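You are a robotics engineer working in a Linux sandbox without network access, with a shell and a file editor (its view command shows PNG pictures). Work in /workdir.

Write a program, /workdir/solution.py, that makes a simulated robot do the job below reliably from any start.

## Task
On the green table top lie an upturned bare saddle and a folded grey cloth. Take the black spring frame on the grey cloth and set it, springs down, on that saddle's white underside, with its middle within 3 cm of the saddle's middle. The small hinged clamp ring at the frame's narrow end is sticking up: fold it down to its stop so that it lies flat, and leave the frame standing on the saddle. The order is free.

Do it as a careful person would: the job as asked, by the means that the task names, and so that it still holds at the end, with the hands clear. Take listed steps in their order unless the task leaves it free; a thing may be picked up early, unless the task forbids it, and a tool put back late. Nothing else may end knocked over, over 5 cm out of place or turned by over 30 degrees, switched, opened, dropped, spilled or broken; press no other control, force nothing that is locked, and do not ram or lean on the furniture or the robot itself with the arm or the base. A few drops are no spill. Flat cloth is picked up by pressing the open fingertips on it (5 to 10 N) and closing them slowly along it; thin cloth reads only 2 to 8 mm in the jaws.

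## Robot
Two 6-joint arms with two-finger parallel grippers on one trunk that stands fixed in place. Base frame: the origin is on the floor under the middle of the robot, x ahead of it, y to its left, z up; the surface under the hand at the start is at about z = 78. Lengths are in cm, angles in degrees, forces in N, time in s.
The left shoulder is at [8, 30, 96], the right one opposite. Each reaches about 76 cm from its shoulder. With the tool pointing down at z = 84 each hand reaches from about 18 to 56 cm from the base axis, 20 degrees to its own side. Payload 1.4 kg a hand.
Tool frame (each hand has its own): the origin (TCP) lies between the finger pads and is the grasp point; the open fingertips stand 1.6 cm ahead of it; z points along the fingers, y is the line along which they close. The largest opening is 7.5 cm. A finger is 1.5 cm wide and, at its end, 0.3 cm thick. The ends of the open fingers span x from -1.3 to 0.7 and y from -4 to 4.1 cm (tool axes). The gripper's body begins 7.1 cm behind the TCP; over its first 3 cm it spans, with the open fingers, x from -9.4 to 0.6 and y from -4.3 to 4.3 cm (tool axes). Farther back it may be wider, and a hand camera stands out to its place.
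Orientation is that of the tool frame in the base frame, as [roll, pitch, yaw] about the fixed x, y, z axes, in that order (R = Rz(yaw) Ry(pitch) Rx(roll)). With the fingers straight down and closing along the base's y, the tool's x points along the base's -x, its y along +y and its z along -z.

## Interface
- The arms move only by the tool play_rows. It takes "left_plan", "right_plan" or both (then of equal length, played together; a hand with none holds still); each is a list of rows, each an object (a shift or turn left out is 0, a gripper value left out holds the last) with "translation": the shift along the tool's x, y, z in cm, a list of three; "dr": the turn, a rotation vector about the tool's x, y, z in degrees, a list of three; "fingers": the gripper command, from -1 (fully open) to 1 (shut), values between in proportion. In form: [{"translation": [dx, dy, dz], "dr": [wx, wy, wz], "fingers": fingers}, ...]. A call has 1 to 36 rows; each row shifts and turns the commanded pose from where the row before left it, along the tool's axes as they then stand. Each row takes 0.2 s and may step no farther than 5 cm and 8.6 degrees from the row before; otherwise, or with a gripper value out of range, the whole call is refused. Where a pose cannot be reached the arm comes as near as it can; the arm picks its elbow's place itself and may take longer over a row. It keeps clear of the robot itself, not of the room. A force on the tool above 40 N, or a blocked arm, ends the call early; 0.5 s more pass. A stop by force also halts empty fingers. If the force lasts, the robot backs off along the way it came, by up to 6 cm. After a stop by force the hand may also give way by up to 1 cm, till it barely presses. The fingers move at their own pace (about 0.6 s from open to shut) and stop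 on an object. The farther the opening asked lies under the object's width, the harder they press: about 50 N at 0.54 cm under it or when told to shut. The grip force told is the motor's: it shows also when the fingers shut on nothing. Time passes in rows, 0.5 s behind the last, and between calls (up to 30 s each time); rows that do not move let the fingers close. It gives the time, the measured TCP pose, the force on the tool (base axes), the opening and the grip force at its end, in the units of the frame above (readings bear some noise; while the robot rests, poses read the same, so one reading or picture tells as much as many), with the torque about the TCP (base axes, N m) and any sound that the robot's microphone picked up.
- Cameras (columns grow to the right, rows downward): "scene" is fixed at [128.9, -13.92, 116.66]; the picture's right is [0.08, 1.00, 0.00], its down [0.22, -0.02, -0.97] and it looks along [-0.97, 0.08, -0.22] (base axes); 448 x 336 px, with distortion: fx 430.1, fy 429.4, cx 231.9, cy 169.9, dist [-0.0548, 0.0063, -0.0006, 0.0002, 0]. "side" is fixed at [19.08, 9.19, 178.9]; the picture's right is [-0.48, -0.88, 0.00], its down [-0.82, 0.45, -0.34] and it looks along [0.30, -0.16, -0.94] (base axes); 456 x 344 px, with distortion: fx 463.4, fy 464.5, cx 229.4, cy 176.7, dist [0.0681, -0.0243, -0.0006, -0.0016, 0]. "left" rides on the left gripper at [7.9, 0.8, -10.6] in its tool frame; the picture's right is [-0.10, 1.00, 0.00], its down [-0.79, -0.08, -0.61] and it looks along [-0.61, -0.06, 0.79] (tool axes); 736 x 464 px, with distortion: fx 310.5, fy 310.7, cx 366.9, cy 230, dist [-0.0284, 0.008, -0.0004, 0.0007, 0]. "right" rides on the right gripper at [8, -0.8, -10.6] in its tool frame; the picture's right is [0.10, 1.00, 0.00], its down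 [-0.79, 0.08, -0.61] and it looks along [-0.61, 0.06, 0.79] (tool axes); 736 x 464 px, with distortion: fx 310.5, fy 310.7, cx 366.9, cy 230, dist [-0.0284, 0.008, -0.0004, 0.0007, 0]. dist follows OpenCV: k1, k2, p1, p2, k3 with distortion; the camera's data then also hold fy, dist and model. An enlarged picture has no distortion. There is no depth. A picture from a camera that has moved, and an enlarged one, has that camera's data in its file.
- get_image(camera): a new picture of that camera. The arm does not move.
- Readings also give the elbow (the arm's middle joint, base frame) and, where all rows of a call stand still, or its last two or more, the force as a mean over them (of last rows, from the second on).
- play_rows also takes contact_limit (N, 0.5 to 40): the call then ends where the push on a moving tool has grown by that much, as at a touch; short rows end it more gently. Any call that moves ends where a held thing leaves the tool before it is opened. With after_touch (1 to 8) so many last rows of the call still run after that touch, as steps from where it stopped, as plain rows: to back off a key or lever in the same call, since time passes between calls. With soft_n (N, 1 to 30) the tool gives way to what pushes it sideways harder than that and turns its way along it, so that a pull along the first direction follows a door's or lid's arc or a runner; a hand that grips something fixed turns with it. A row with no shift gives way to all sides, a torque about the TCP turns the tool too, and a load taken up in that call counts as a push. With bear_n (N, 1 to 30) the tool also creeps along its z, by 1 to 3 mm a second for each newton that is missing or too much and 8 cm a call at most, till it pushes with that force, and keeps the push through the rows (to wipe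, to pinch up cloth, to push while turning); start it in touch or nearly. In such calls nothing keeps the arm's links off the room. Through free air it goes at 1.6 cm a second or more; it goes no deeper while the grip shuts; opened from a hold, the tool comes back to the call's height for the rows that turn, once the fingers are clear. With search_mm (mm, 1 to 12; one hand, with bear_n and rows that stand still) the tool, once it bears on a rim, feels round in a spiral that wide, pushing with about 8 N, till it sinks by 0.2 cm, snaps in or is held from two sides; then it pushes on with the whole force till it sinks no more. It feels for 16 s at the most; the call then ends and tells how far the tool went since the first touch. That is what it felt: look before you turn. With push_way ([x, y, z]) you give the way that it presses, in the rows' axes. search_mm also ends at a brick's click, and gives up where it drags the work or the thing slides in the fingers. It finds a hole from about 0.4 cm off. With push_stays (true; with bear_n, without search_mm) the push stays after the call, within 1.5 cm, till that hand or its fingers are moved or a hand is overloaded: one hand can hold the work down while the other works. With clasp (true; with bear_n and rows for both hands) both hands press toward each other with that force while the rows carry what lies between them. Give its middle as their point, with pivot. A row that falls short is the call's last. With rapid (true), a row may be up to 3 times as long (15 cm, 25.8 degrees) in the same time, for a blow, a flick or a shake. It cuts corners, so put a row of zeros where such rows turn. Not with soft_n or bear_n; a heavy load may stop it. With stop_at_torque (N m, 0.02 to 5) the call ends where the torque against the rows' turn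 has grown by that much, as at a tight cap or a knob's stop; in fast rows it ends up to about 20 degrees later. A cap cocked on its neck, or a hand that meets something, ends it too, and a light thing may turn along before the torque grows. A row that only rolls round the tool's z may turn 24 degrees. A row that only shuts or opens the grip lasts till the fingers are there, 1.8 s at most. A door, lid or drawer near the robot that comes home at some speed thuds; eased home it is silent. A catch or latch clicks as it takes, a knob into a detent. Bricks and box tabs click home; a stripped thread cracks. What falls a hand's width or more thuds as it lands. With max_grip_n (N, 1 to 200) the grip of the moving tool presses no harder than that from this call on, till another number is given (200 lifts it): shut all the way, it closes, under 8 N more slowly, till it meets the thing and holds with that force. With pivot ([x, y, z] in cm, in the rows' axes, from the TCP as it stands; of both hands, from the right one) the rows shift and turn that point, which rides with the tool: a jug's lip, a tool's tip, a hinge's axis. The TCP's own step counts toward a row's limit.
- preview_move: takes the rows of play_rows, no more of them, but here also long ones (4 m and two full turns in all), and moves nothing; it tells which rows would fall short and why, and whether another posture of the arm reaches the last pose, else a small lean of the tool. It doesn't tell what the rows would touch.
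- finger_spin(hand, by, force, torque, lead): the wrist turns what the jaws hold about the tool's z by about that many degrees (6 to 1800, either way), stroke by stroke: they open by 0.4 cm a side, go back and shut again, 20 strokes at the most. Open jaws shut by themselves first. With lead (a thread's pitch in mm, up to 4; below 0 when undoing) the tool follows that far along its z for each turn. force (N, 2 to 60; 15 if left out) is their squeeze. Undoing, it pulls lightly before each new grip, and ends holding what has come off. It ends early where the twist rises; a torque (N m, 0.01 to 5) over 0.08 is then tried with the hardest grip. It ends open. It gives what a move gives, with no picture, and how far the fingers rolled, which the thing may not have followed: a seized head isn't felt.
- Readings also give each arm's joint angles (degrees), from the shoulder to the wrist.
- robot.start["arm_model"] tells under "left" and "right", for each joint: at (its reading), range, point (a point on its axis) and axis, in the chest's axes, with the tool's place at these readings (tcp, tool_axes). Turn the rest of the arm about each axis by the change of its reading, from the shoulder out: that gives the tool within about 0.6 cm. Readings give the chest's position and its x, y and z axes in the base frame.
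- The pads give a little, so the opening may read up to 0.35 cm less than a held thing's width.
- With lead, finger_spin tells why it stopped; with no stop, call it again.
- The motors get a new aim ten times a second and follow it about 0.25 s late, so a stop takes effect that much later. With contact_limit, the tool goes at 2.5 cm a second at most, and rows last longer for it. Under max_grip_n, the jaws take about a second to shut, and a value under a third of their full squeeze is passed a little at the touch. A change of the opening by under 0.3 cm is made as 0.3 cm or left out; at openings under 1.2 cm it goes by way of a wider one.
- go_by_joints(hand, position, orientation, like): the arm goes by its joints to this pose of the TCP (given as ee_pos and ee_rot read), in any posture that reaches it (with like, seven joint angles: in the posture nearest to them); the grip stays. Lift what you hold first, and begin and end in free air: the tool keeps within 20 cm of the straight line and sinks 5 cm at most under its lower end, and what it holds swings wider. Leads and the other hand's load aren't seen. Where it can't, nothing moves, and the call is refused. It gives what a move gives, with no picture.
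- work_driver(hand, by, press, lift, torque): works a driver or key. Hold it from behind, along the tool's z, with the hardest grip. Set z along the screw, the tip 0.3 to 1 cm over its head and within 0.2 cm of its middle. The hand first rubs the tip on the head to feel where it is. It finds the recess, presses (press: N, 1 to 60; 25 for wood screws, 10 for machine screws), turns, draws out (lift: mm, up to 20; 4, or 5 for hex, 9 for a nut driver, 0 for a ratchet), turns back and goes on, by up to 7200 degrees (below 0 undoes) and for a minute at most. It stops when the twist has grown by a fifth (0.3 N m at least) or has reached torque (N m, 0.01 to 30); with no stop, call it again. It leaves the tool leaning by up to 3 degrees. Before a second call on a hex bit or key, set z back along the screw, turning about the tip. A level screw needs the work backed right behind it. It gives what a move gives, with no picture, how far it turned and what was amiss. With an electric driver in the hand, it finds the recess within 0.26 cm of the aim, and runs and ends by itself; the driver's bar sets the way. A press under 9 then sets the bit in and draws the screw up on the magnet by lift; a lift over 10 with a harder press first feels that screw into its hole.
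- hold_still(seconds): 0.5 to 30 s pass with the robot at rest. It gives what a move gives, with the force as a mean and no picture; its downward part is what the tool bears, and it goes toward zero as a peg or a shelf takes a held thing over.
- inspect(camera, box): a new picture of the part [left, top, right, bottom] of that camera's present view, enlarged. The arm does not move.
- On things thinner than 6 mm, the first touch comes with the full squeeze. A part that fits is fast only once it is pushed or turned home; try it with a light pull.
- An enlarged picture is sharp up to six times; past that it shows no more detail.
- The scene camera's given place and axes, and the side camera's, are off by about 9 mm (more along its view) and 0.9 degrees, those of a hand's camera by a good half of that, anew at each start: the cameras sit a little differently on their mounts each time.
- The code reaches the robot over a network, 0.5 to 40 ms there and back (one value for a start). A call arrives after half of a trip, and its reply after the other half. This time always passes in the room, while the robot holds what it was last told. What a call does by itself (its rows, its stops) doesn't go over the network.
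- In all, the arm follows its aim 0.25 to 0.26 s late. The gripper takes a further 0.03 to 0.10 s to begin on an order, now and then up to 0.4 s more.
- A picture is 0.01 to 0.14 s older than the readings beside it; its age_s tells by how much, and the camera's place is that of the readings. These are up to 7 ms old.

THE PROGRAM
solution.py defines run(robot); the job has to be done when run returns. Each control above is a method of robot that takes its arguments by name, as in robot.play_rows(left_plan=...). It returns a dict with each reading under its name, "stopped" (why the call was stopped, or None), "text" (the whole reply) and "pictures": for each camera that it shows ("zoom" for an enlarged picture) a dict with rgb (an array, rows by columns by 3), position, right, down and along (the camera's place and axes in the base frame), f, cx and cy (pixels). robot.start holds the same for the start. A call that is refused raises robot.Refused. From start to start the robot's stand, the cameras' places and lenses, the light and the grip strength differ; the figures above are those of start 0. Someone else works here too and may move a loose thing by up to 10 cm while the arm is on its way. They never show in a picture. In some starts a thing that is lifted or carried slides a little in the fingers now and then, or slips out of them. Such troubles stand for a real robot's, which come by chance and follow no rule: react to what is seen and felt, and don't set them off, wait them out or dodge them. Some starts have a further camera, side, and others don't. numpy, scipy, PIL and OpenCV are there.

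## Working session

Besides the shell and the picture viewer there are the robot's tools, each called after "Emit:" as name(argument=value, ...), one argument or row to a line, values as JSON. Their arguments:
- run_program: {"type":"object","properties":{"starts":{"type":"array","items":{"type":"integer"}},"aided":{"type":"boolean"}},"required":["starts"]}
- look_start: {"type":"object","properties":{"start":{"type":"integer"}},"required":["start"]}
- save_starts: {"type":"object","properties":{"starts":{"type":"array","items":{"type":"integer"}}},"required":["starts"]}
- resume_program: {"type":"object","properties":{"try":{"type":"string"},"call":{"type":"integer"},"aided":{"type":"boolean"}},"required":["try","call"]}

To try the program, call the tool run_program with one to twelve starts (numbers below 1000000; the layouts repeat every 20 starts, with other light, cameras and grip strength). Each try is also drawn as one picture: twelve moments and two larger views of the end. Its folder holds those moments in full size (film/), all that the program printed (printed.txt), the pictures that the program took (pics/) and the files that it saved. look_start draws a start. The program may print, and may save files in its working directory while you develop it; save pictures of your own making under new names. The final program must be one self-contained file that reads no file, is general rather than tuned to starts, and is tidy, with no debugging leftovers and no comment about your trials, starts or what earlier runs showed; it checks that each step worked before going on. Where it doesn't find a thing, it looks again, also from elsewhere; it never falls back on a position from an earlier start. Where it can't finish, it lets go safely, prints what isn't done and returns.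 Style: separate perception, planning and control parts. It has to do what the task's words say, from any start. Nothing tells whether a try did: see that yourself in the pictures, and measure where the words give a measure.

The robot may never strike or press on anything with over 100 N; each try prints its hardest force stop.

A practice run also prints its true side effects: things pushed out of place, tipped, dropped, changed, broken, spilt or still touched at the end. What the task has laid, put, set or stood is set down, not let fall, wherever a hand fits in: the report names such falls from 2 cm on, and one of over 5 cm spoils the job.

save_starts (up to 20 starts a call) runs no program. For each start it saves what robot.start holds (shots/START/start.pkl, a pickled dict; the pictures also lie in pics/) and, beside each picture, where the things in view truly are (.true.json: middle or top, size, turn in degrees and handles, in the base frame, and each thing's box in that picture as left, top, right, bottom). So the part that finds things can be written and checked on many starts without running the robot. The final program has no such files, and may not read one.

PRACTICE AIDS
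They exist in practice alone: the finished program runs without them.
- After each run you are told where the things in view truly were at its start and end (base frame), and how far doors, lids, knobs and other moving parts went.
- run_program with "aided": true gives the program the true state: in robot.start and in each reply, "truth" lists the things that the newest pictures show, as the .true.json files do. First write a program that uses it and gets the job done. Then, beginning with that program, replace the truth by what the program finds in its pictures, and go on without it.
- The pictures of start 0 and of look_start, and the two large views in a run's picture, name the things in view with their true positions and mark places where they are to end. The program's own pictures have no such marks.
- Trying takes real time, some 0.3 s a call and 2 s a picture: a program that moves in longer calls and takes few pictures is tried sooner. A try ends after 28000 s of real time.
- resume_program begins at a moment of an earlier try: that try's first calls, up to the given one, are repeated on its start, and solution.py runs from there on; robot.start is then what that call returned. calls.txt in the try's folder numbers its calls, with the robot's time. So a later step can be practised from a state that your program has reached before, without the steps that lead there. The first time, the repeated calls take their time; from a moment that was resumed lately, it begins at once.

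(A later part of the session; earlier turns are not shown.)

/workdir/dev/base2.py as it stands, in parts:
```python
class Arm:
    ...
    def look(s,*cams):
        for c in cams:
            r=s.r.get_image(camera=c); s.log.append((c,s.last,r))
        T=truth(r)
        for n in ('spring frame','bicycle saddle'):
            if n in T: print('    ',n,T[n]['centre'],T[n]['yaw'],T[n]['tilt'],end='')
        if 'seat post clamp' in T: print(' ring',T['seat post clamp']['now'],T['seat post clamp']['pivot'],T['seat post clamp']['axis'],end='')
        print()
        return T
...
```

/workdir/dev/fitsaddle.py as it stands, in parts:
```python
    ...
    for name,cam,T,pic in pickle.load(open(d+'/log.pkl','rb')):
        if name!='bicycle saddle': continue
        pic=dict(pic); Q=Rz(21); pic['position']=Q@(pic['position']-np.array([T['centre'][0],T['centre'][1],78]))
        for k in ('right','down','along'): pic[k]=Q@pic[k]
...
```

View /workdir/v.png

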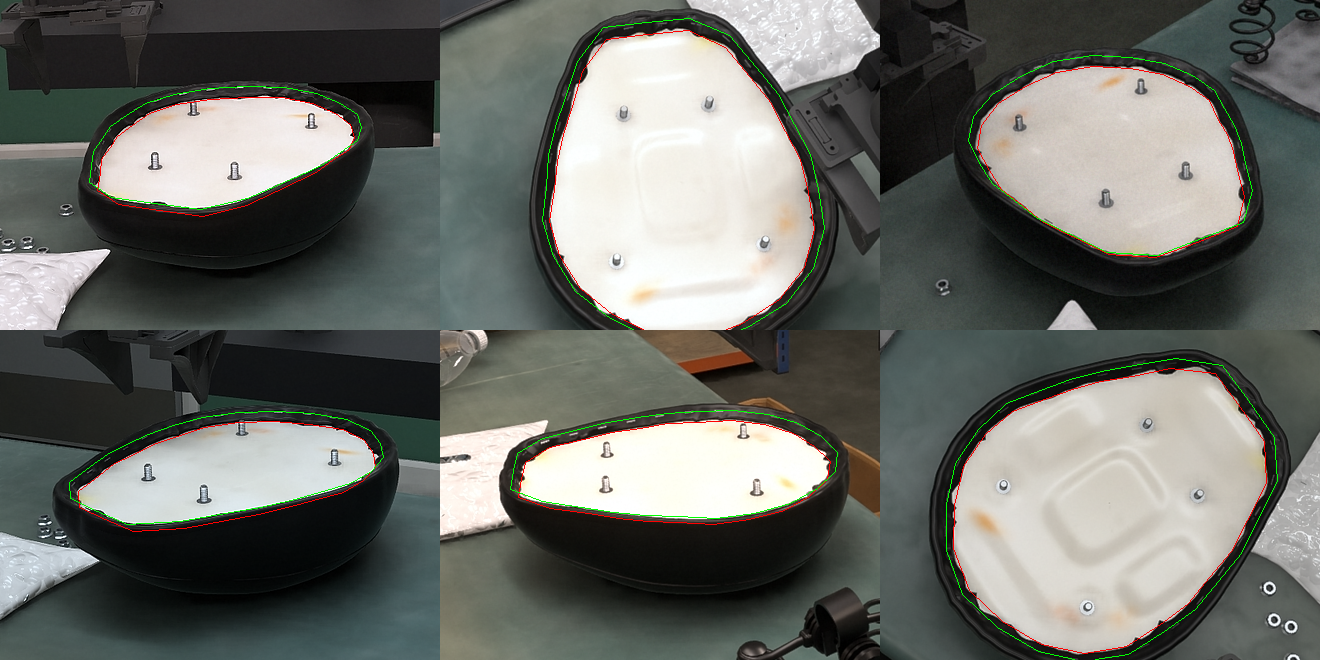

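```bash
mkdir -p /workdir/src && cd /workdir && cat > src/a_head.py <<'E'
"""Fold the clamp ring of a saddle's spring frame flat and stand the frame on the upturned saddle.

Lengths are in cm, angles in degrees; a pose is a 4 x 4 matrix in the robot's base frame.
"""
from collections import namedtuple

import cv2
import numpy as np
from scipy.ndimage import map_coordinates
from scipy.spatial.transform import Rotation

TABLE_Z = 78.0
HANDS = ("left", "right")


# ----------------------------------------------------------------------------------------------
# Geometry
# ----------------------------------------------------------------------------------------------

def make_pose(rotation=np.eye(3), position=(0, 0, 0)):
    pose = np.eye(4)
    pose[:3, :3], pose[:3, 3] = rotation, position
    return pose


def shift(x, y, z):
    return make_pose(position=(x, y, z))


def turn(axis, angle):
    return make_pose(Rotation.from_euler(axis, angle, degrees=True).as_matrix())


def inverse(pose):
    return make_pose(pose[:3, :3].T, -pose[:3, :3].T @ pose[:3, 3])


def apply(pose, points):
    return np.asarray(points, float) @ pose[:3, :3].T + pose[:3, 3]


def difference(a, b):
    """Shift and rotation vector, in base axes, that take pose b to pose a."""
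    rotation = Rotation.from_matrix(a[:3, :3] @ b[:3, :3].T).as_rotvec(degrees=True)
    return np.r_[a[:3, 3] - b[:3, 3], rotation]


def displaced(pose, change):
    """The pose after a shift and a turn about its own origin, as difference() gives them."""
    rotation = Rotation.from_rotvec(change[3:], degrees=True).as_matrix()
    return make_pose(rotation @ pose[:3, :3], pose[:3, 3] + change[:3])


def gap(a, b):
    """Distance and angle between two poses."""
    change = difference(a, b)
    return np.linalg.norm(change[:3]), np.linalg.norm(change[3:])


def heading(pose):
    return np.degrees(np.arctan2(pose[1, 0] - pose[0, 1], pose[0, 0] + pose[1, 1]))


def lean(pose):
    return np.degrees(np.arccos(np.clip(pose[2, 2], -1, 1)))


def levelled(pose):
    return shift(*pose[:3, 3]) @ turn("z", heading(pose))


E
cat > src/b_shapes.py <<'E'
# ----------------------------------------------------------------------------------------------
# Perception: the shapes of the parts
# ----------------------------------------------------------------------------------------------
# The spring frame and the saddle have their origins in the middle of the plane where they meet,
# x toward the narrow end and z up.

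RAIL_Z = 7.0
RAIL_SPAN = 5.1
HINGE = np.array([1.4, 0.0, 7.3])
RING_MIDDLE, RING_RADIUS, RING_HALF_DEPTH = 2.2, 1.46, 1.0
SPRINGS = ((-5.9, 5.5, 2.42), (-5.9, -5.5, -0.66), (5.95, 3.3, 3.32), (5.95, -3.3, 0.18))  # x, y, phase
PAN_HEIGHT, RIM_HEIGHT, RIM_INSET = 7.8, 0.8, 0.62
PAN_RADII = (12.7, 13.2, 11.7, 10.2, 9.5, 9.3, 9.4, 10.2, 10.8, 11.4, 11.8, 12.3,
             12.5, 12.1, 11.9, 11.5, 10.8, 9.8, 9.6, 9.3, 9.9, 10.5, 12.2, 13.0)

Shape = namedtuple("Shape", "wires solids")  # wires: (points, radius); solids: corners of convex pieces


def circle(radius, count=16):
    angles = np.linspace(0, 2 * np.pi, count, endpoint=False)
    return np.reshape(radius, (-1, 1)) * np.c_[np.cos(angles), np.sin(angles)]


def disc_stack(axis, middle, levels):
    """Corners of a convex turned part; levels holds (place along the axis, radius)."""
    return np.vstack([np.insert(circle(radius) + middle, axis, place, axis=1) for place, radius in levels])


def coil(x, y, phase):
    turns = 4.82
    along = np.linspace(0, turns, 88)
    radius = np.interp(np.minimum(along, turns - along), (0.73, 1.54), (0.59, 2.1))
    angle = phase + 2 * np.pi * along
    height = np.interp(along, (1.22, turns - 1.22), (0.23, 5.74))
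    return np.c_[x + radius * np.cos(angle), y + radius * np.sin(angle), height]


def resampled(corners, step=0.7):
    corners = np.asarray(corners, float)
    way = np.r_[0, np.cumsum(np.linalg.norm(np.diff(corners, axis=0), axis=1))]
    stops = np.linspace(0, way[-1], int(way[-1] / step) + 2)
    return np.stack([np.interp(stops, way, column) for column in corners.T], axis=1)


def frame_body():
    """The spring frame without its ring."""
    wires, solids = [], []
    for x, y, phase in SPRINGS:
        wires.append((coil(x, y, phase), 0.22))
        solids.append(disc_stack(2, (x, y), ((6.13, 1.0), (6.5, 1.0), (7.0, 0.35))))
        solids.append(disc_stack(2, (x, y), ((5.3, 0.65), (6.1, 0.65))))
    for side in (1, -1):
        rail = np.array([(-6.1, 5.33, 6.55), (-4.07, 2.44, 6.7), (-2.4, 2.27, 6.95),
                         (2.97, 2.22, 7.1), (5.05, 2.48, 6.4), (6.03, 2.51, 6.37)]) * (1, side, 1)
        wires.append((resampled(rail), 0.29))
        wires.append((resampled([(-0.5, 2.3 * side, 7.25), (3.3, 2.3 * side, 7.25)]), 0.52))
        solids.append(disc_stack(1, HINGE[::2], ((1.41 * side, 1.34), (2.87 * side, 1.34))))
        solids.append(disc_stack(1, HINGE[::2], ((2.5 * side, 0.69), (3.89 * side, 0.69))))
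    across = np.linspace(-1, 1, 15)
    wires.append((np.c_[-6.6 + 1.2 * across ** 2, 4.9 * across, np.full(15, 5.95)], 0.21))
    wires.append((resampled([(6.43, -3, 6.0), (6.43, 3, 6.0)]), 0.21))
    wires.append((resampled([HINGE - (0, 1.5, 0), HINGE + (0, 1.5, 0)]), 0.4))
    return Shape(wires, solids)


def ring_axes(angle):
    """The ring's place in the frame at a hinge angle (0 is flat): x runs from the hinge through the ring."""
    return shift(*HINGE) @ turn("y", -angle)


def ring_solids(angle):
    arc = np.linspace(-2.55, 2.55, 15)
    wall = np.c_[RING_MIDDLE + RING_RADIUS * np.cos(arc), RING_RADIUS * np.sin(arc)]
    wall = np.vstack([(-0.7, -0.93), wall, (-0.7, 0.93)])
    inner = wall + (np.array([RING_MIDDLE, 0]) - wall) * 0.11
    return [apply(ring_axes(angle), [(*corner, z) for corner in (*wall[i:i + 2], *inner[i:i + 2])
                                     for z in (-RING_HALF_DEPTH, RING_HALF_DEPTH)])
            for i in range(len(wall) - 1)]


FRAME_BODY = frame_body()


def frame_shape(ring_angle=None):
    if ring_angle is None:
        return FRAME_BODY
    return Shape(FRAME_BODY.wires, FRAME_BODY.solids + ring_solids(ring_angle))


PAN_EDGE = np.c_[circle(PAN_RADII, len(PAN_RADII)), np.zeros(len(PAN_RADII))]
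RIM_EDGE = np.c_[circle(np.add(PAN_RADII, RIM_INSET), len(PAN_RADII)), np.full(len(PAN_RADII), RIM_HEIGHT)]


E
cat > src/c_vision.py <<'E'
# ----------------------------------------------------------------------------------------------
# Perception: fitting the shapes to pictures
# ----------------------------------------------------------------------------------------------

Outline = namedtuple("Outline", "pixels normals depths")  # the normals point to the bright side
Fit = namedtuple("Fit", "pose score seen")  # share of the outline that has an edge, and that is in view


class View:
    """An undistorted picture with its camera."""

    def __init__(self, picture):
        self.pose = make_pose(
            Rotation.from_matrix(np.c_[picture["right"], picture["down"], picture["along"]]).as_matrix(),
            picture["position"])
        self.focal = np.array([picture["f"], picture.get("fy", picture["f"])], float)
        self.centre = np.array([picture["cx"], picture["cy"]], float)
        self.rgb = np.asarray(picture["rgb"])
        if picture.get("dist") is not None:
            lens = np.diag([*self.focal, 1.0])
            lens[:2, 2] = self.centre
            maps = cv2.initUndistortRectifyMap(lens, np.asarray(picture["dist"], float), None, lens,
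                                               self.rgb.shape[1::-1], cv2.CV_32FC1)
            self.rgb = cv2.remap(self.rgb, *maps, cv2.INTER_LINEAR, borderMode=cv2.BORDER_REPLICATE)
        self.grey = cv2.cvtColor(self.rgb, cv2.COLOR_RGB2GRAY).astype(np.float32)
        self.tone = np.log(cv2.GaussianBlur(self.grey, (0, 0), 0.8) + 20)
        self.free = np.ones(self.grey.shape, np.uint8)

    def project(self, points):
        """Pixels and depths of points in the base frame."""
        local = apply(inverse(self.pose), points)
        depth = np.maximum(local[..., 2], 0.5)
        return local[..., :2] / depth[..., None] * self.focal + self.centre, depth

    def rays(self, pixels):
        """Directions through pixels, scaled to depth 1."""
        local = np.c_[(np.atleast_2d(pixels) - self.centre) / self.focal, np.ones(len(np.atleast_2d(pixels)))]
        return local @ self.pose[:3, :3].T

    def on_level(self, pixels, z):
        rays = self.rays(pixels)
        return self.pose[:3, 3] + rays * ((z - self.pose[2, 3]) / np.minimum(rays[:, 2:], -1e-3))

    def scale_at(self, point):
        """Pixels per cm."""
        return self.focal[0] / max(self.project(point)[1], 5.0)

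    def shows(self, pixels):
        height, width = self.free.shape
        columns, rows = np.round(pixels).astype(int).T
        inside = (columns > 2) & (columns < width - 3) & (rows > 2) & (rows < height - 3)
        return inside & (self.free[rows.clip(0, height - 1), columns.clip(0, width - 1)] > 0)

    def tone_at(self, pixels):
        return map_coordinates(self.tone, [pixels[..., 1], pixels[..., 0]], order=1, mode="nearest")


def subpixel(pixels):
    return np.round(np.clip(pixels, -5000, 5000) * 16).astype(np.int32)


def depth_picture(view, pose, shape):
    """The shape drawn as the camera would see it: depth where it is, zero elsewhere."""
    pieces = []
    for points, radius in shape.wires:
        pixels, depth = view.project(apply(pose, points))
        run = np.gradient(pixels, axis=0)
        across = run[:, ::-1] * (1, -1) / (np.linalg.norm(run, axis=1, keepdims=True) + 1e-9)
        across *= (radius * view.focal[0] / depth)[:, None]
        one, other = subpixel(pixels + across), subpixel(pixels - across)
        pieces += zip(depth[1:], np.stack([one[:-1], one[1:], other[1:], other[:-1]], axis=1))
    for corners in shape.solids:
        pixels, depth = view.project(apply(pose, corners))
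        pieces.append((depth.mean(), cv2.convexHull(subpixel(pixels))))
    picture = np.zeros(view.grey.shape, np.float32)
    for depth, polygon in sorted(pieces, key=lambda piece: -piece[0]):
        if depth > 2:
            cv2.fillConvexPoly(picture, polygon, float(depth), shift=4)
    return picture


def outline_of(depths, bright_outside=True, most=700):
    mask = (depths > 0).astype(np.uint8)
    rows, columns = np.nonzero(mask - cv2.erode(mask, cv2.getStructuringElement(cv2.MORPH_CROSS, (3, 3))))
    keep = np.unique(np.linspace(0, len(rows) - 1, min(most, len(rows))).astype(int))
    rows, columns = rows[keep], columns[keep]
    soft = cv2.GaussianBlur(mask.astype(np.float32), (0, 0), 1.0)
    slope = np.stack([cv2.Sobel(soft, -1, *order)[rows, columns] for order in ((1, 0), (0, 1))], axis=1)
    size = np.linalg.norm(slope, axis=1)
    clear = size > 1.0
    normals = slope[clear] / size[clear, None] * (-1 if bright_outside else 1)
    return Outline(np.c_[columns, rows][clear].astype(float), normals, depths[rows, columns][clear])


def dark_outline(shape):
    return lambda view, pose: outline_of(depth_picture(view, pose, shape))


def pan_outline(view, pose):
    """Outline of as much of the saddle's white underside as its rim lets the camera see."""
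    sectors = [np.array([a, b, 0.8 * b, 0.8 * a]) for a, b in zip(PAN_EDGE, np.roll(PAN_EDGE, 1, axis=0))]
    depths = depth_picture(view, pose, Shape([], sectors))
    middle = depth_picture(view, pose, Shape([], [0.85 * PAN_EDGE]))
    opening = np.zeros(depths.shape, np.uint8)
    cv2.fillPoly(opening, [subpixel(view.project(apply(pose, RIM_EDGE))[0])], 1, shift=4)
    return outline_of(np.where(depths > 0, depths, middle) * opening, bright_outside=False, most=300)


def nearest_edges(view, outline, reach):
    """For each outline point: how far along its normal a dark-to-bright edge lies, and how clear it is."""
    steps = np.arange(-np.ceil(reach) - 2, np.ceil(reach) + 3)
    tones = view.tone_at(outline.pixels[:, None] + steps[:, None] * outline.normals[:, None])
    rise = tones[:, 2:] - tones[:, :-2]
    peak = (rise[:, 1:-1] >= rise[:, :-2]) & (rise[:, 1:-1] >= rise[:, 2:])
    worth = np.tanh(rise[:, 1:-1] / 0.3) * peak * np.exp(-0.7 * (steps[2:-2] / reach) ** 2)
    best, each = worth.argmax(axis=1), np.arange(len(worth))
    before, at, after = (rise[each, best + i] for i in range(3))
    offset = steps[best + 2] + np.clip(0.5 * (before - after) / np.minimum(before - 2 * at + after, -1e-6), -0.5, 0.5)
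    found = outline.pixels + offset[:, None] * outline.normals
    tangents = outline.normals[:, ::-1] * (1, -1)
    skew = np.abs(view.tone_at(found + tangents) - view.tone_at(found - tangents))
    clarity = np.clip((at - 0.03) / 0.1, 0, 1) * peak[each, best] * (skew < 0.6 * at)
    return offset, clarity * view.shows(outline.pixels)


def agreement(view, outline, tolerance):
    """For each outline point, from 0 to 1, how well the picture bears it out."""
    offset, clarity = nearest_edges(view, outline, 2 * tolerance)
    return clarity / (1 + (offset / tolerance) ** 4)


def fit_pose(view, outline_at, guess, doubt, reaches=(0.8, 0.6, 0.4, 0.3, 0.2, 0.15, 0.15), extent=None):
    """Moves a guessed pose till its outline lies on the picture's edges.

    doubt holds the guess's standard deviations in the order of difference(); reaches are the
    distances, in cm, over which edges are sought in each round; extent is a set of the shape's
    points by which to tell how much of it is in view.
    """
    pose, scale = guess, view.scale_at(guess[:3, 3])
    stiffness = np.diag(1 / np.square(np.asarray(doubt, float)))
    for reach in reaches:
        outline = outline_at(view, pose)
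        if len(outline.pixels) < 30:
            return Fit(guess, 0.0, 0.0)
        reach = max(2.0, reach * scale)
        offset, clarity = nearest_edges(view, outline, reach)
        rays = view.rays(outline.pixels)
        arms = view.pose[:3, 3] + rays * outline.depths[:, None] - pose[:3, 3]
        slant = (outline.normals * (outline.pixels - view.centre)).sum(axis=1)
        pull = np.c_[outline.normals * view.focal, -slant] @ view.pose[:3, :3].T / outline.depths[:, None]
        slopes = np.c_[pull, np.radians(np.cross(arms, pull))]
        change = np.zeros(6)
        for _ in range(5):
            weights = clarity / (1 + ((offset - slopes @ change) / (0.35 * reach)) ** 2) ** 2 / reach ** 2
            change = np.linalg.solve((slopes.T * weights) @ slopes + stiffness,
                                     (slopes.T * weights) @ offset + stiffness @ difference(guess, pose))
        pose = displaced(pose, change)
    outline = outline_at(view, pose)
    shown = view.shows(outline.pixels)
    if shown.sum() < 30:
        return Fit(guess, 0.0, 0.0)
    score = agreement(view, outline, max(1.4, 0.09 * scale))[shown].mean()
    seen = shown.mean() if extent is None else view.shows(view.project(apply(pose, extent))[0]).mean()
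    return Fit(pose, float(score), float(seen))


def wire_samples():
    """Points on the frame's wires and the wires' directions there."""
    thin = [points for points, radius in FRAME_BODY.wires if radius < 0.3]
    points = np.vstack(thin)
    runs = np.vstack([np.gradient(wire, axis=0) for wire in thin])
    lengths = np.linalg.norm(runs, axis=1)
    chosen = np.searchsorted(np.cumsum(lengths), np.arange(0.5, lengths.sum(), 1.5))
    return points[chosen], runs[chosen] / lengths[chosen, None]


WIRE_POINTS, WIRE_RUNS = wire_samples()


def wire_maps(view, scale, slack):
    """Per direction, how much each pixel looks like a dark wire nearby, less what is usual around it."""
    half = max(2.0, 0.42 * scale)
    tone = cv2.GaussianBlur(view.tone, (0, 0), max(0.3, 0.1 * scale))
    size = 2 * int(round(slack * scale)) + 1
    near = cv2.getStructuringElement(cv2.MORPH_ELLIPSE, (size, size))

    def moved(picture, x, y):
        return cv2.warpAffine(picture, np.float32([[1, 0, x], [0, 1, y]]), picture.shape[::-1],
                              borderMode=cv2.BORDER_REPLICATE)

    ridges = []
    for x, y in circle(half, 16)[:8]:
        line = (tone + moved(tone, 0.7 * x, 0.7 * y) + moved(tone, -0.7 * x, -0.7 * y)) / 3
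        ridges.append(np.maximum(np.minimum(moved(line, -y, x), moved(line, y, -x)) - line, 0))
    ridges = np.array(ridges)
    ridges = np.tanh(ridges / 0.2) * (ridges >= 0.7 * ridges.max(axis=0))
    maps = np.array([cv2.dilate(ridge, near) for ridge in ridges])
    maps -= 0.7 * cv2.blur(maps.mean(axis=0), (int(3 * scale) + 1,) * 2)
    return np.pad(maps * view.free, ((0, 0), (1, 1), (1, 1)))


def wire_votes(view, maps, pose, shifts):
    """How well the frame's wires match the maps for a pose under each of many shifts."""
    points = apply(pose, WIRE_POINTS)
    middle = points + shifts.mean(axis=0)
    run = view.project(middle + 0.1 * WIRE_RUNS @ pose[:3, :3].T)[0] - view.project(middle)[0]
    direction = np.round(np.arctan2(run[:, 1], run[:, 0]) * 8 / np.pi).astype(np.int32) % 8
    local = apply(inverse(view.pose), points).astype(np.float32)
    moves = (shifts @ view.pose[:3, :3]).astype(np.float32)
    near = 1 / np.maximum(local[:, 2] + moves[:, 2:], 1)
    columns, rows = (((local[:, i] + moves[:, i:i + 1]) * near * np.float32(view.focal[i])
                      + np.float32(view.centre[i] + 1.5)).clip(0, maps.shape[2 - i] - 1).astype(np.int32)
                     for i in (0, 1))
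    return maps[direction, rows, columns].mean(axis=1)


def grid(*spans):
    """All points of a regular grid; each span is (half width, step)."""
    axes = [np.arange(-round(half / step), round(half / step) + 1) * step for half, step in spans]
    return np.stack(np.meshgrid(*axes, indexing="ij"), axis=-1).reshape(-1, len(spans))


def search_frame(view, poses, half_width, doubt, ring_angle=None, tries=4):
    """Seeks the spring frame at the given poses, each shifted sideways by up to half_width (x, y)."""
    scale = view.scale_at(poses[0][:3, 3])
    coarse, fine = wire_maps(view, scale, 0.45), wire_maps(view, scale, 0.15)
    shifts = grid((half_width[0], 0.7), (half_width[1], 0.7), (0, 1))
    leads = []
    for pose in poses:
        for part in np.array_split(shifts, len(shifts) // 1200 + 1):
            votes = wire_votes(view, coarse, pose, part)
            leads.append((votes.max(), shift(*part[votes.argmax()]) @ pose))
    nudges = grid((0.9, 0.3), (0.9, 0.3), (1.0, 1.0))
    closer = []
    for _, pose in sorted(leads, key=lambda lead: -lead[0])[:6 * tries]:
        options = [displaced(pose, np.r_[0, 0, 0, 0, 0, twist]) for twist in (-6, -3, 0, 3, 6)]
        votes = np.array([wire_votes(view, fine, option, nudges) for option in options])
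        option, nudge = np.unravel_index(votes.argmax(), votes.shape)
        closer.append((votes.max(), shift(*nudges[nudge]) @ options[option]))
    starts = []
    for _, pose in sorted(closer, key=lambda lead: -lead[0]):
        if len(starts) < tries and all(np.any(np.greater(gap(pose, other), (1.0, 8))) for other in starts):
            starts.append(pose)
    fits = [track_frame(view, pose, doubt, ring_angle) for pose in starts]
    return max(fits, key=lambda fit: fit.score * np.sqrt(fit.seen))


def track_frame(view, guess, doubt, ring_angle=None):
    return fit_pose(view, dark_outline(frame_shape(ring_angle)), guess, doubt, extent=WIRE_POINTS)


E
cat src/a_head.py src/b_shapes.py src/c_vision.py > dev/per.py
cat > dev/ev.py <<'E'
import numpy as np, json, glob, pickle, cv2, time
def true_poses(things, P):
    fr=[t for t in things if t['name']=='spring frame' and t['centre'][0]<78]; sa=[t for t in things if t['name']=='bicycle saddle' and t['centre'][0]<75 and abs(t['centre'][1])<40]
    F=S=None
    if fr: t=fr[0]; F=P.shift(t['centre'][0],t['centre'][1],t['centre'][2]-4.25)@P.turn('z',t['yaw']+90)
    if sa: t=sa[0]; S=P.shift(t['centre'][0],t['centre'][1],85.8)@P.turn('z',t['yaw']+90)
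    return F,S
def shot(i):
    s=pickle.load(open(f'/workdir/shots/{i}/start.pkl','rb')); th=[]
    for f in glob.glob(f'/workdir/shots/{i}/pics/*.true.json'): th+=json.load(open(f))['things']
    return s,th
def draw(view,outs,label=''):
    im=np.ascontiguousarray((255*(view.rgb[:,:,::-1]/255.)**.75).astype(np.uint8))
    im[view.free==0]//=2
    for o,c in zip(outs,((0,255,255),(0,0,255),(255,0,255))):
        for u in o.pixels.astype(int): im[u[1],u[0]]=c
    cv2.putText(im,label,(3,14),0,.5,(0,255,0)); return im
def sheet(ims,cols,W=500,out='/workdir/v.png'):
    ims=[cv2.resize(i,(W,int(i.shape[0]*W/i.shape[1])),interpolation=cv2.INTER_AREA) for i in ims]; H=max(i.shape[0] for i in ims)
    ims=[np.pad(i,((0,H-i.shape[0]),(0,0),(0,0))) for i in ims]
    while len(ims)%cols: ims.append(ims[0]*0)
    cv2.imwrite(out,np.vstack([np.hstack(ims[r:r+cols]) for r in range(0,len(ims),cols)]))
E
cat > dev/t1.py <<'E'
import sys; sys.path.insert(0,'/workdir/dev')
import per as P; from ev import *
np.set_printoptions(precision=1,suppress=True,linewidth=200)
for i in range(20):
    s,th=shot(i); F,S=true_poses(th,P); out=f'{i:2d}'
    for cam in ('scene','side'):
        v=P.View(s['pictures'][cam]); t=time.time()
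        f=P.search_frame(v,[P.shift(54,8,79.5)@P.turn('z',a) for a in range(0,360,10)],(18,28),(3,3,.7,2,2,10))
        out+=f' | {cam} {f.score:.2f} {f.seen:.2f} {P.difference(f.pose,F)} {time.time()-t:.1f}s'
    print(out)
E
python3 dev/t1.py
```

```text
 0 | scene 0.84 1.00 [-1.1 -0.2 -1.  -0.3 -0.5  0.1] 0.9s | side 0.90 1.00 [-1.1  0.6  0.3  0.1  0.1 -0.3] 1.3s
 1 | scene 0.85 1.00 [-1.4  0.4  0.5  0.   1.2  0.4] 1.1s | side 0.90 1.00 [ 0.7 -0.2  0.3 -0.1 -0.  -0.5] 1.1s
 2 | scene 0.86 1.00 [ 1.2 -0.4 -0.8 -0.6 -0.5  0.1] 0.8s | side 0.90 1.00 [-1.1  0.3 -0.8  0.   0.2 -0.3] 0.7s
 3 | scene 0.84 1.00 [-0.2  0.4 -0.1 -0.1  0.  -0.7] 0.6s | side 0.88 1.00 [-0.3 -0.5  0.5 -0.9 -0.3  0.3] 0.7s
 4 | scene 0.87 0.97 [-1.4 -1.2 -0.5 -0.1  0.6 -0.3] 1.2s | side 0.89 1.00 [-0.4  0.4  0.3  0.4  0.5 -0. ] 1.3s
 5 | scene 0.88 1.00 [0.4 0.  0.3 0.4 0.4 0. ] 1.2s | side 0.90 1.00 [ 0.5  0.1 -1.5 -0.1 -0.6 -1.1] 1.2s
 6 | scene 0.86 1.00 [-0.7  1.9 -0.4 -0.1  0.1 -0.6] 1.1s | side 0.91 1.00 [0.2 0.4 0.1 0.4 0.  0.5] 1.1s
 7 | scene 0.85 1.00 [-0.1 -0.8 -0.8  0.4 -0.7  0.8] 1.1s | side 0.90 1.00 [-0.6  1.3  0.   0.7 -0.3 -0.4] 1.3s
 8 | scene 0.87 1.00 [-1.8 -0.6  0.1 -0.4  0.6  1.4] 1.0s | side 0.89 1.00 [-0.4  1.9 -1.4  0.2  0.1  0.3] 1.2s
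 9 | scene 0.84 1.00 [-0.5 -0.9 -0.   0.1  0.3  1.1] 1.0s | side 0.86 1.00 [-0.6  0.  -1.   0.2  0.8 -0.7] 1.3s
10 | scene 0.88 1.00 [-2.4  0.4  1.3  0.   1.1  1.1] 1.2s | side 0.90 1.00 [ 0.9 -2.  -1.3 -0.2  0.   0.2] 1.2s
11 | scene 0.88 1.00 [-0.9  1.4 -0.6 -0.3  0.1 -0.4] 1.1s | side 0.90 1.00 [-1.2 -0.6  0.1  0.2  0.3 -0.5] 1.1s
12 | scene 0.87 1.00 [ 1.6  1.2  0.2  0.1 -0.2 -0.6] 1.0s | side 0.92 1.00 [-0.7  0.7 -1.4  0.4  0.3 -0.5] 1.2s
13 | scene 0.87 0.97 [-0.4 -0.8 -0.2 -0.9 -0.2  0.1] 1.2s | side 0.90 1.00 [-0.9  0.7 -0.6  0.5  0.6 -0.2] 1.2s
14 | scene 0.87 1.00 [ 0.5 -1.7 -0.6 -0.7 -0.7  1.1] 0.6s | side 0.90 1.00 [ 0.2 -0.6 -1.   0.6 -0.1 -0. ] 0.8s
15 | scene 0.84 1.00 [-1.9  4.2  0.8  1.   0.   0.8] 0.6s | side 0.90 1.00 [-0.3 -1.4 -0.8 -0.4  0.8  0.2] 0.7s
16 | scene 0.86 1.00 [-1.2 -0.9 -0.2 -0.5  0.6 -0.5] 1.2s | side 0.89 1.00 [ 0.6 -0.2 -0.6 -0.   0.2 -0.1] 1.1s
17 | scene 0.86 1.00 [ 1.   0.5  0.3  0.5  0.  -0.3] 1.2s | side 0.89 1.00 [-0.6 -0.4 -0.3  0.  -0.2  0.2] 1.2s
18 | scene 0.87 1.00 [-1.6  2.3 -0.  -0.1  0.3 -0.3] 1.1s | side 0.89 1.00 [-0.6  0.1 -0.2  0.4 -0.5  0.2] 1.3s
19 | scene 0.90 1.00 [-2.3  0.5 -0.6  0.  -0.   0.5] 1.1s | side 0.89 0.93 [ 0.7  0.1  0.5 -0.5  0.5 -0.6] 0.9s
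```

```bash
cd /workdir; cat > dev/t2.py <<'E'
import sys; sys.path.insert(0,'/workdir/dev')
import per as P; from ev import *
from scipy.spatial.transform import Rotation as Rot
from scipy.optimize import least_squares
np.set_printoptions(precision=2,suppress=True,linewidth=200)
def tp(rd,h): return P.make_pose(Rot.from_euler('xyz',rd[h+'_ee_rot'],degrees=True).as_matrix(),rd[h+'_ee_pos'])
def fingers(w,m):
    return P.Shape([],[np.array([(x,s*(w/2+y),z) for z,xs,ys in ((m[0],m[1:3],(m[7],m[3])),(-2.5,m[4:6],(m[8],m[6]))) for x in xs for y in ys]) for s in (1,-1)])
data=[]
for i in range(20):
    s,th=shot(i)
    for h in ('left','right'): data.append((P.View(s['pictures'][h]),tp(s,h),h))
m=np.array([1.6,-.75,.7,.3,-3.2,.7,1.3,0,0])
doubt=(.3,.3,.3,.15,.15,.15)
for it in range(4):
    fits=[P.fit_pose(v,P.dark_outline(fingers(7.5,m)),T,doubt) for v,T,h in data]
    off=np.array([(P.inverse(T)@f.pose)[:3,3] for f,(v,T,h) in zip(fits,data)])
    print(m,np.mean([f.score for f in fits]),off.mean(0),off.std(0))
    E_=[]
    for f,(v,T,h) in zip(fits,data):
        if h=='right': continue
        o=P.outline_of(P.depth_picture(v,f.pose,fingers(7.5,m))); d,c=P.nearest_edges(v,o,8); k=(c>.9)&(o.pixels[:,1]<265)
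        E_.append((v,f.pose@P.shift(*(-off.mean(0))) if 0 else f.pose,(o.pixels+d[:,None]*o.normals)[k][::2]))
    def res(x):
        r=[]
        for v,T,E in E_:
            H=[cv2.convexHull(v.project(P.apply(T,c))[0].astype(np.float32)) for c in fingers(7.5,x).solids]
            r+=[max(cv2.pointPolygonTest(hh,tuple(e),True) for hh in H) for e in E]
        return np.r_[r,(x-[1.6,-.75,.7,.3,-3.2,.7,1.3,0,0])*[300,10,300,30,2,10,5,100,30]]
    m=least_squares(res,m,loss='soft_l1',jac=lambda x:np.array([(res(x+e*.01)-res(x-e*.01))/.02 for e in np.eye(len(x))]).T,max_nfev=8).x
print(off[::2].mean(0),off[1::2].mean(0))
ims=[]
for k in (0,2,5,7):
    v,T,h=data[k]; v.rgb=v.rgb; ims.append(cv2.resize(draw(v,[P.outline_of(P.depth_picture(v,fits[k].pose,fingers(7.5,m)))])[160:300,200:540],None,fx=2,fy=2,interpolation=cv2.INTER_NEAREST))
sheet(ims,2,680)
E
python3 dev/t2.py
```

```text
[ 1.6  -0.75  0.7   0.3  -3.2   0.7   1.3   0.    0.  ] 0.4839059987011665 [-0.2  -0.03 -0.12] [0.36 0.33 0.35]
[ 1.56 -0.27  0.82  0.14 -3.58  0.73  1.27 -0.03 -0.04] 0.47044225867210054 [-0.12 -0.02 -0.15] [0.36 0.33 0.33]
[ 1.6  -0.3   0.77  0.15 -3.6   0.77  1.22 -0.03 -0.05] 0.4802508105237305 [-0.14 -0.03 -0.19] [0.4  0.34 0.38]
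[ 1.6  -0.31  0.76  0.13 -4.08  0.81  1.15 -0.04  0.02] 0.46051275355049626 [-0.11 -0.02 -0.18] [0.39 0.33 0.35]
[-0.08  0.03 -0.16] [-0.14 -0.08 -0.2 ]
```

View /workdir/v.png

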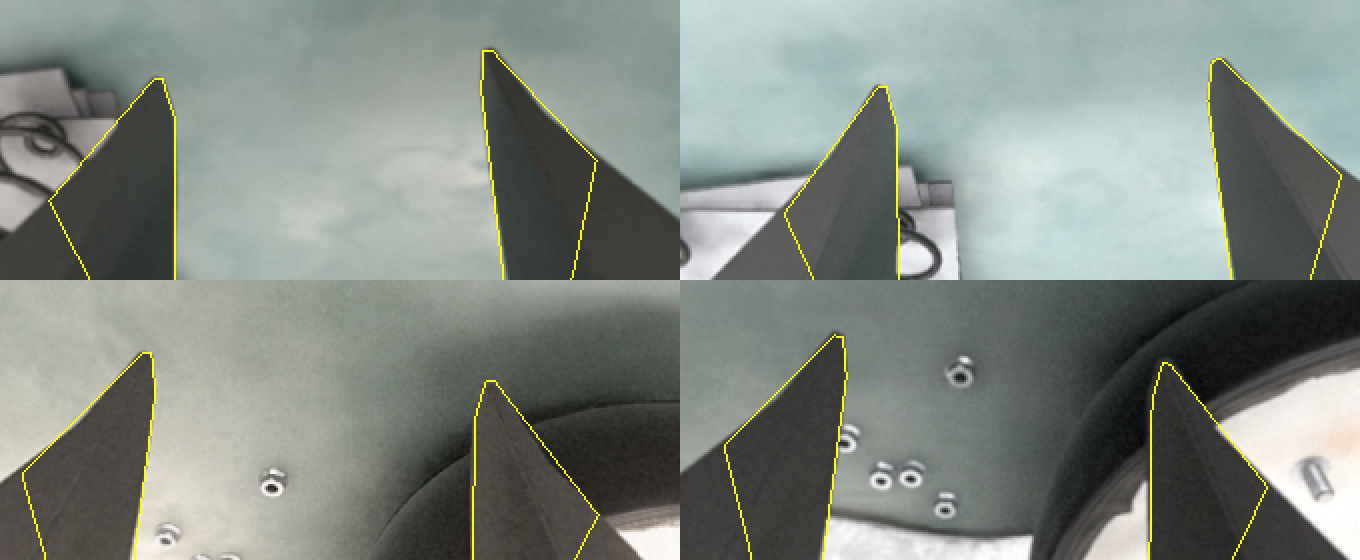

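```bash
cd /workdir; cat >> src/b_shapes.py <<'E'
FINGER_SECTIONS = ((1.5, -0.4, 0.15), (-2.5, -3.9, 1.2), (-7.0, -7.8, 2.0))  # tool z, far edge's x, thickness
FINGER_NEAR_EDGE = 0.68


def finger_shape(opening):
    """Both fingers in the tool's axes."""
    return Shape([], [np.array([(x, side * (opening / 2 + y), z) for z, far, thick in FINGER_SECTIONS
                                for x in (far, FINGER_NEAR_EDGE) for y in (0, thick)]) for side in (1, -1)])


E
cat >> src/c_vision.py <<'E'
def camera_mount(view, tool, opening):
    """The hand camera's true place in the tool's axes, found from the fingertips that it sees."""
    last_row = view.project(apply(tool, (FINGER_NEAR_EDGE, 0, -3.0)))[0][1]
    view.free[int(last_row):] = 0
    fit = fit_pose(view, dark_outline(finger_shape(opening)), tool, (0.4, 0.4, 0.4, 0.15, 0.15, 0.15),
                   reaches=(1.0, 1.0, 0.6, 0.4, 0.3, 0.2, 0.15, 0.15))
    return Fit(inverse(fit.pose) @ view.pose, fit.score, fit.seen)


def hide_gripper(view, tool, opening):
    """Takes the camera's own gripper out of the part of the picture that counts."""
    body = np.array([(x, y, -7.0) for x in (-9.4, 1.0) for y in (-6.5, 6.5)] + [(1.0, y, -10.5) for y in (-6.5, 6.5)])
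    covered = depth_picture(view, tool, Shape([], finger_shape(opening).solids + [body])) > 0
    view.free[cv2.dilate(covered.astype(np.uint8), np.ones((7, 7))) > 0] = 0


def ring_angle_in(view, pose):
    """The hinge angle that the picture bears out best, and its margin over angles well away from it."""
    angles = np.arange(-9, 106, 3.0)
    body = depth_picture(view, pose, FRAME_BODY)
    open_air = cv2.dilate((body > 0).astype(np.uint8), np.ones((3, 3))) == 0
    scale = view.scale_at(apply(pose, HINGE))
    votes = []
    for angle in angles:
        ring = depth_picture(view, pose, Shape([], ring_solids(angle)))
        outline = outline_of(ring, most=2000)
        columns, rows = outline.pixels.astype(int).T
        clear = open_air[rows, columns] & view.shows(outline.pixels)
        votes.append((agreement(view, outline, max(1.4, 0.09 * scale))[clear] - 0.35).sum() / scale)
    votes = np.array(votes)
    best = votes.argmax()
    return angles[best], votes[best] - votes[np.abs(angles - angles[best]) > 10].max(), votes


E
cat src/a_head.py src/b_shapes.py src/c_vision.py > dev/per.py
cat >> dev/ev.py <<'E'
from scipy.spatial.transform import Rotation as Rot
def tp(rd,h):
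    T=np.eye(4); T[:3,:3]=Rot.from_euler('xyz',rd[h+'_ee_rot'],degrees=True).as_matrix(); T[:3,3]=rd[h+'_ee_pos']; return T
def things(r): return r['truth']['things'] if isinstance(r['truth'],dict) else r['truth']
def ring_truth(r):
    c=[t for t in things(r) if t['name']=='seat post clamp' and t['centre'][0]<78 and abs(t['centre'][1])<45]
    return c[0] if c else None
E
cat > dev/t3.py <<'E'
import sys; sys.path.insert(0,'/workdir/dev')
import per as P; from ev import *
np.set_printoptions(precision=1,suppress=True,linewidth=200)
print([ (round(P.camera_mount(P.View(s['pictures'][h]),tp(s,h),7.5).score,2)) for s in [shot(i)[0] for i in range(20)] for h in ('left','right')])
ims=[]
for run,st in (('004_start0',0),('005_start4',4)):
    s,_=shot(st); M={h:P.camera_mount(P.View(s['pictures'][h]),tp(s,h),7.5).pose for h in ('left','right')}
    for c,last,r in pickle.load(open(f'/workdir/runs/{run}/log.pkl','rb')):
        if c!='left': continue
        F,S=true_poses(things(r),P)
        if F is None: continue
        v=P.View(r['pictures'][c]); T=tp(last,c); v.pose=T@M[c]; P.hide_gripper(v,T,last[c+'_width']); t=time.time()
        rt=ring_truth(r)
        f=P.search_frame(v,[F@P.turn('z',a) for a in (-6,0,6)],(3,3),(2,2,2,6,6,6),tries=3)
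        true=F@P.inverse(f.pose)@T; a,mg,_=P.ring_angle_in(v,f.pose)
        print(last['t'],T[:3,3],f'{f.score:.2f} {f.seen:.2f}',P.difference(true,T),'ring',a,round(mg,1),rt and rt['now'],f'{time.time()-t:.1f}s')
        ims.append(draw(v,[P.dark_outline(P.frame_shape(a))(v,f.pose)],str(last['t'])))
sheet([ims[i] for i in (0,2,3,5,7,12)],3)
E
python3 dev/t3.py
```

```text
[0.81, 0.63, 0.86, 0.76, 0.81, 0.55, 0.86, 0.52, 0.89, 0.74, 0.84, 0.48, 0.79, 0.57, 0.81, 0.79, 0.88, 0.5, 0.84, 0.46, 0.33, 0.74, 0.88, 0.53, 0.76, 0.59, 0.81, 0.79, 0.88, 0.53, 0.83, 0.84, 0.91, 0.5, 0.83, 0.5, 0.89, 0.49, 0.88, 0.51]
4.9 [ 47.8  13.  102.7] 0.64 0.55 [-0.2  0.2 -0.1  0.6  0.1  1.8] ring 81.0 1.0 80.0 0.7s
6.1 [48.  13.  95.4] 0.62 0.81 [-0.1  0.2 -0.3  0.6  0.3  1.8] ring 81.0 0.8 80.0 0.6s
7.9 [42.  12.9 93.9] 0.53 0.83 [-0.1  0.3 -0.4 -0.2  0.3  1.3] ring 81.0 0.9 80.0 0.6s
9.1 [45.4 13.2 89.3] 0.44 0.97 [-0.2  0.  -0.3 -0.1  0.8  1.8] ring 84.0 4.4 80.0 0.6s
10.7 [49.8 12.9 87.4] 0.44 0.96 [-0.4  0.3 -0.3 -0.3  0.4  1.7] ring 9.0 0.0 80.0 0.6s
12.3 [49.9 12.9 87.5] 0.30 0.94 [-1.3  1.   0.   0.2  1.9 -4.1] ring 3.0 0.7 80.0 0.7s
15.7 [48.4 13.6 92.7] 0.25 0.91 [-1.1  1.4  0.1  0.6 -0.8 -8.7] ring 0.0 1.1 80.0 0.9s
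21.3 [ 49.5 -16.4  98.2] 0.26 0.95 [-3.3  0.7 -1.  -0.7  1.1  4.9] ring 6.0 0.4 80.0 0.7s
23.6 [ 49.  -15.8  94.2] 0.30 0.88 [-1.3  0.2 -1.1 -1.1  0.1  2.3] ring 15.0 0.3 80.0 0.7s
24.7 [ 49.3 -16.2  94.7] 0.26 0.93 [-0.9  2.6 -0.1 -0.4  0.6 -9.8] ring 6.0 1.7 80.0 0.7s
26.2 [ 45.9 -15.1  99.1] 0.43 0.77 [-0.8  0.6 -0.8 -0.6 -1.8  1.8] ring 90.0 0.7 80.0 0.7s
3.0 [51. 18. 97.] 0.47 0.61 [ 0.1 -0.4  1.9 -4.3 -0.7  2.1] ring 66.0 1.2 80.0 0.6s
4.9 [55.2 18.  92.6] 0.35 0.66 [-0.3 -1.3  1.8 -2.  -1.4  4.5] ring -6.0 0.3 80.0 0.6s
6.3 [57.  18.  92.1] 0.44 0.56 [-0.2 -0.3  1.6 -3.7 -1.   0. ] ring 63.0 0.8 80.0 0.6s
7.3 [57.8 17.9 92. ] 0.66 0.56 [-0.5 -0.4  1.1 -4.  -3.7  1.5] ring 81.0 2.7 80.0 0.8s
8.5 [58.6 18.1 91.9] 0.66 0.53 [-0.5 -0.3  1.1 -3.7 -3.5  1.5] ring 81.0 2.8 80.0 0.8s
9.7 [59.2 18.  91.4] 0.68 0.53 [-0.5 -0.4  1.1 -3.8 -3.4  1.6] ring 81.0 3.1 79.6 0.8s
10.9 [60.1 17.8 90.9] 0.62 0.53 [-0.6 -0.3  1.3 -4.2 -2.8  2. ] ring 84.0 1.1 77.8 0.9s
12.1 [60.7 18.  90.5] 0.74 0.53 [-0.5 -0.3  1.2 -4.1 -3.5  1.6] ring 75.0 3.1 74.8 1.0s
13.4 [61.1 18.  90.1] 0.76 0.53 [-0.5 -0.3  1.2 -4.1 -3.7  1.5] ring 72.0 2.1 70.3 1.1s
14.6 [61.5 17.9 89.7] 0.75 0.53 [-0.5 -0.3  1.3 -4.  -3.8  1.5] ring 63.0 1.7 63.3 0.9s
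15.6 [59.5 18.3 91.7] 0.70 0.52 [-0.7 -0.2  1.1 -3.7 -3.9  1.9] ring 66.0 2.2 65.5 0.8s
```

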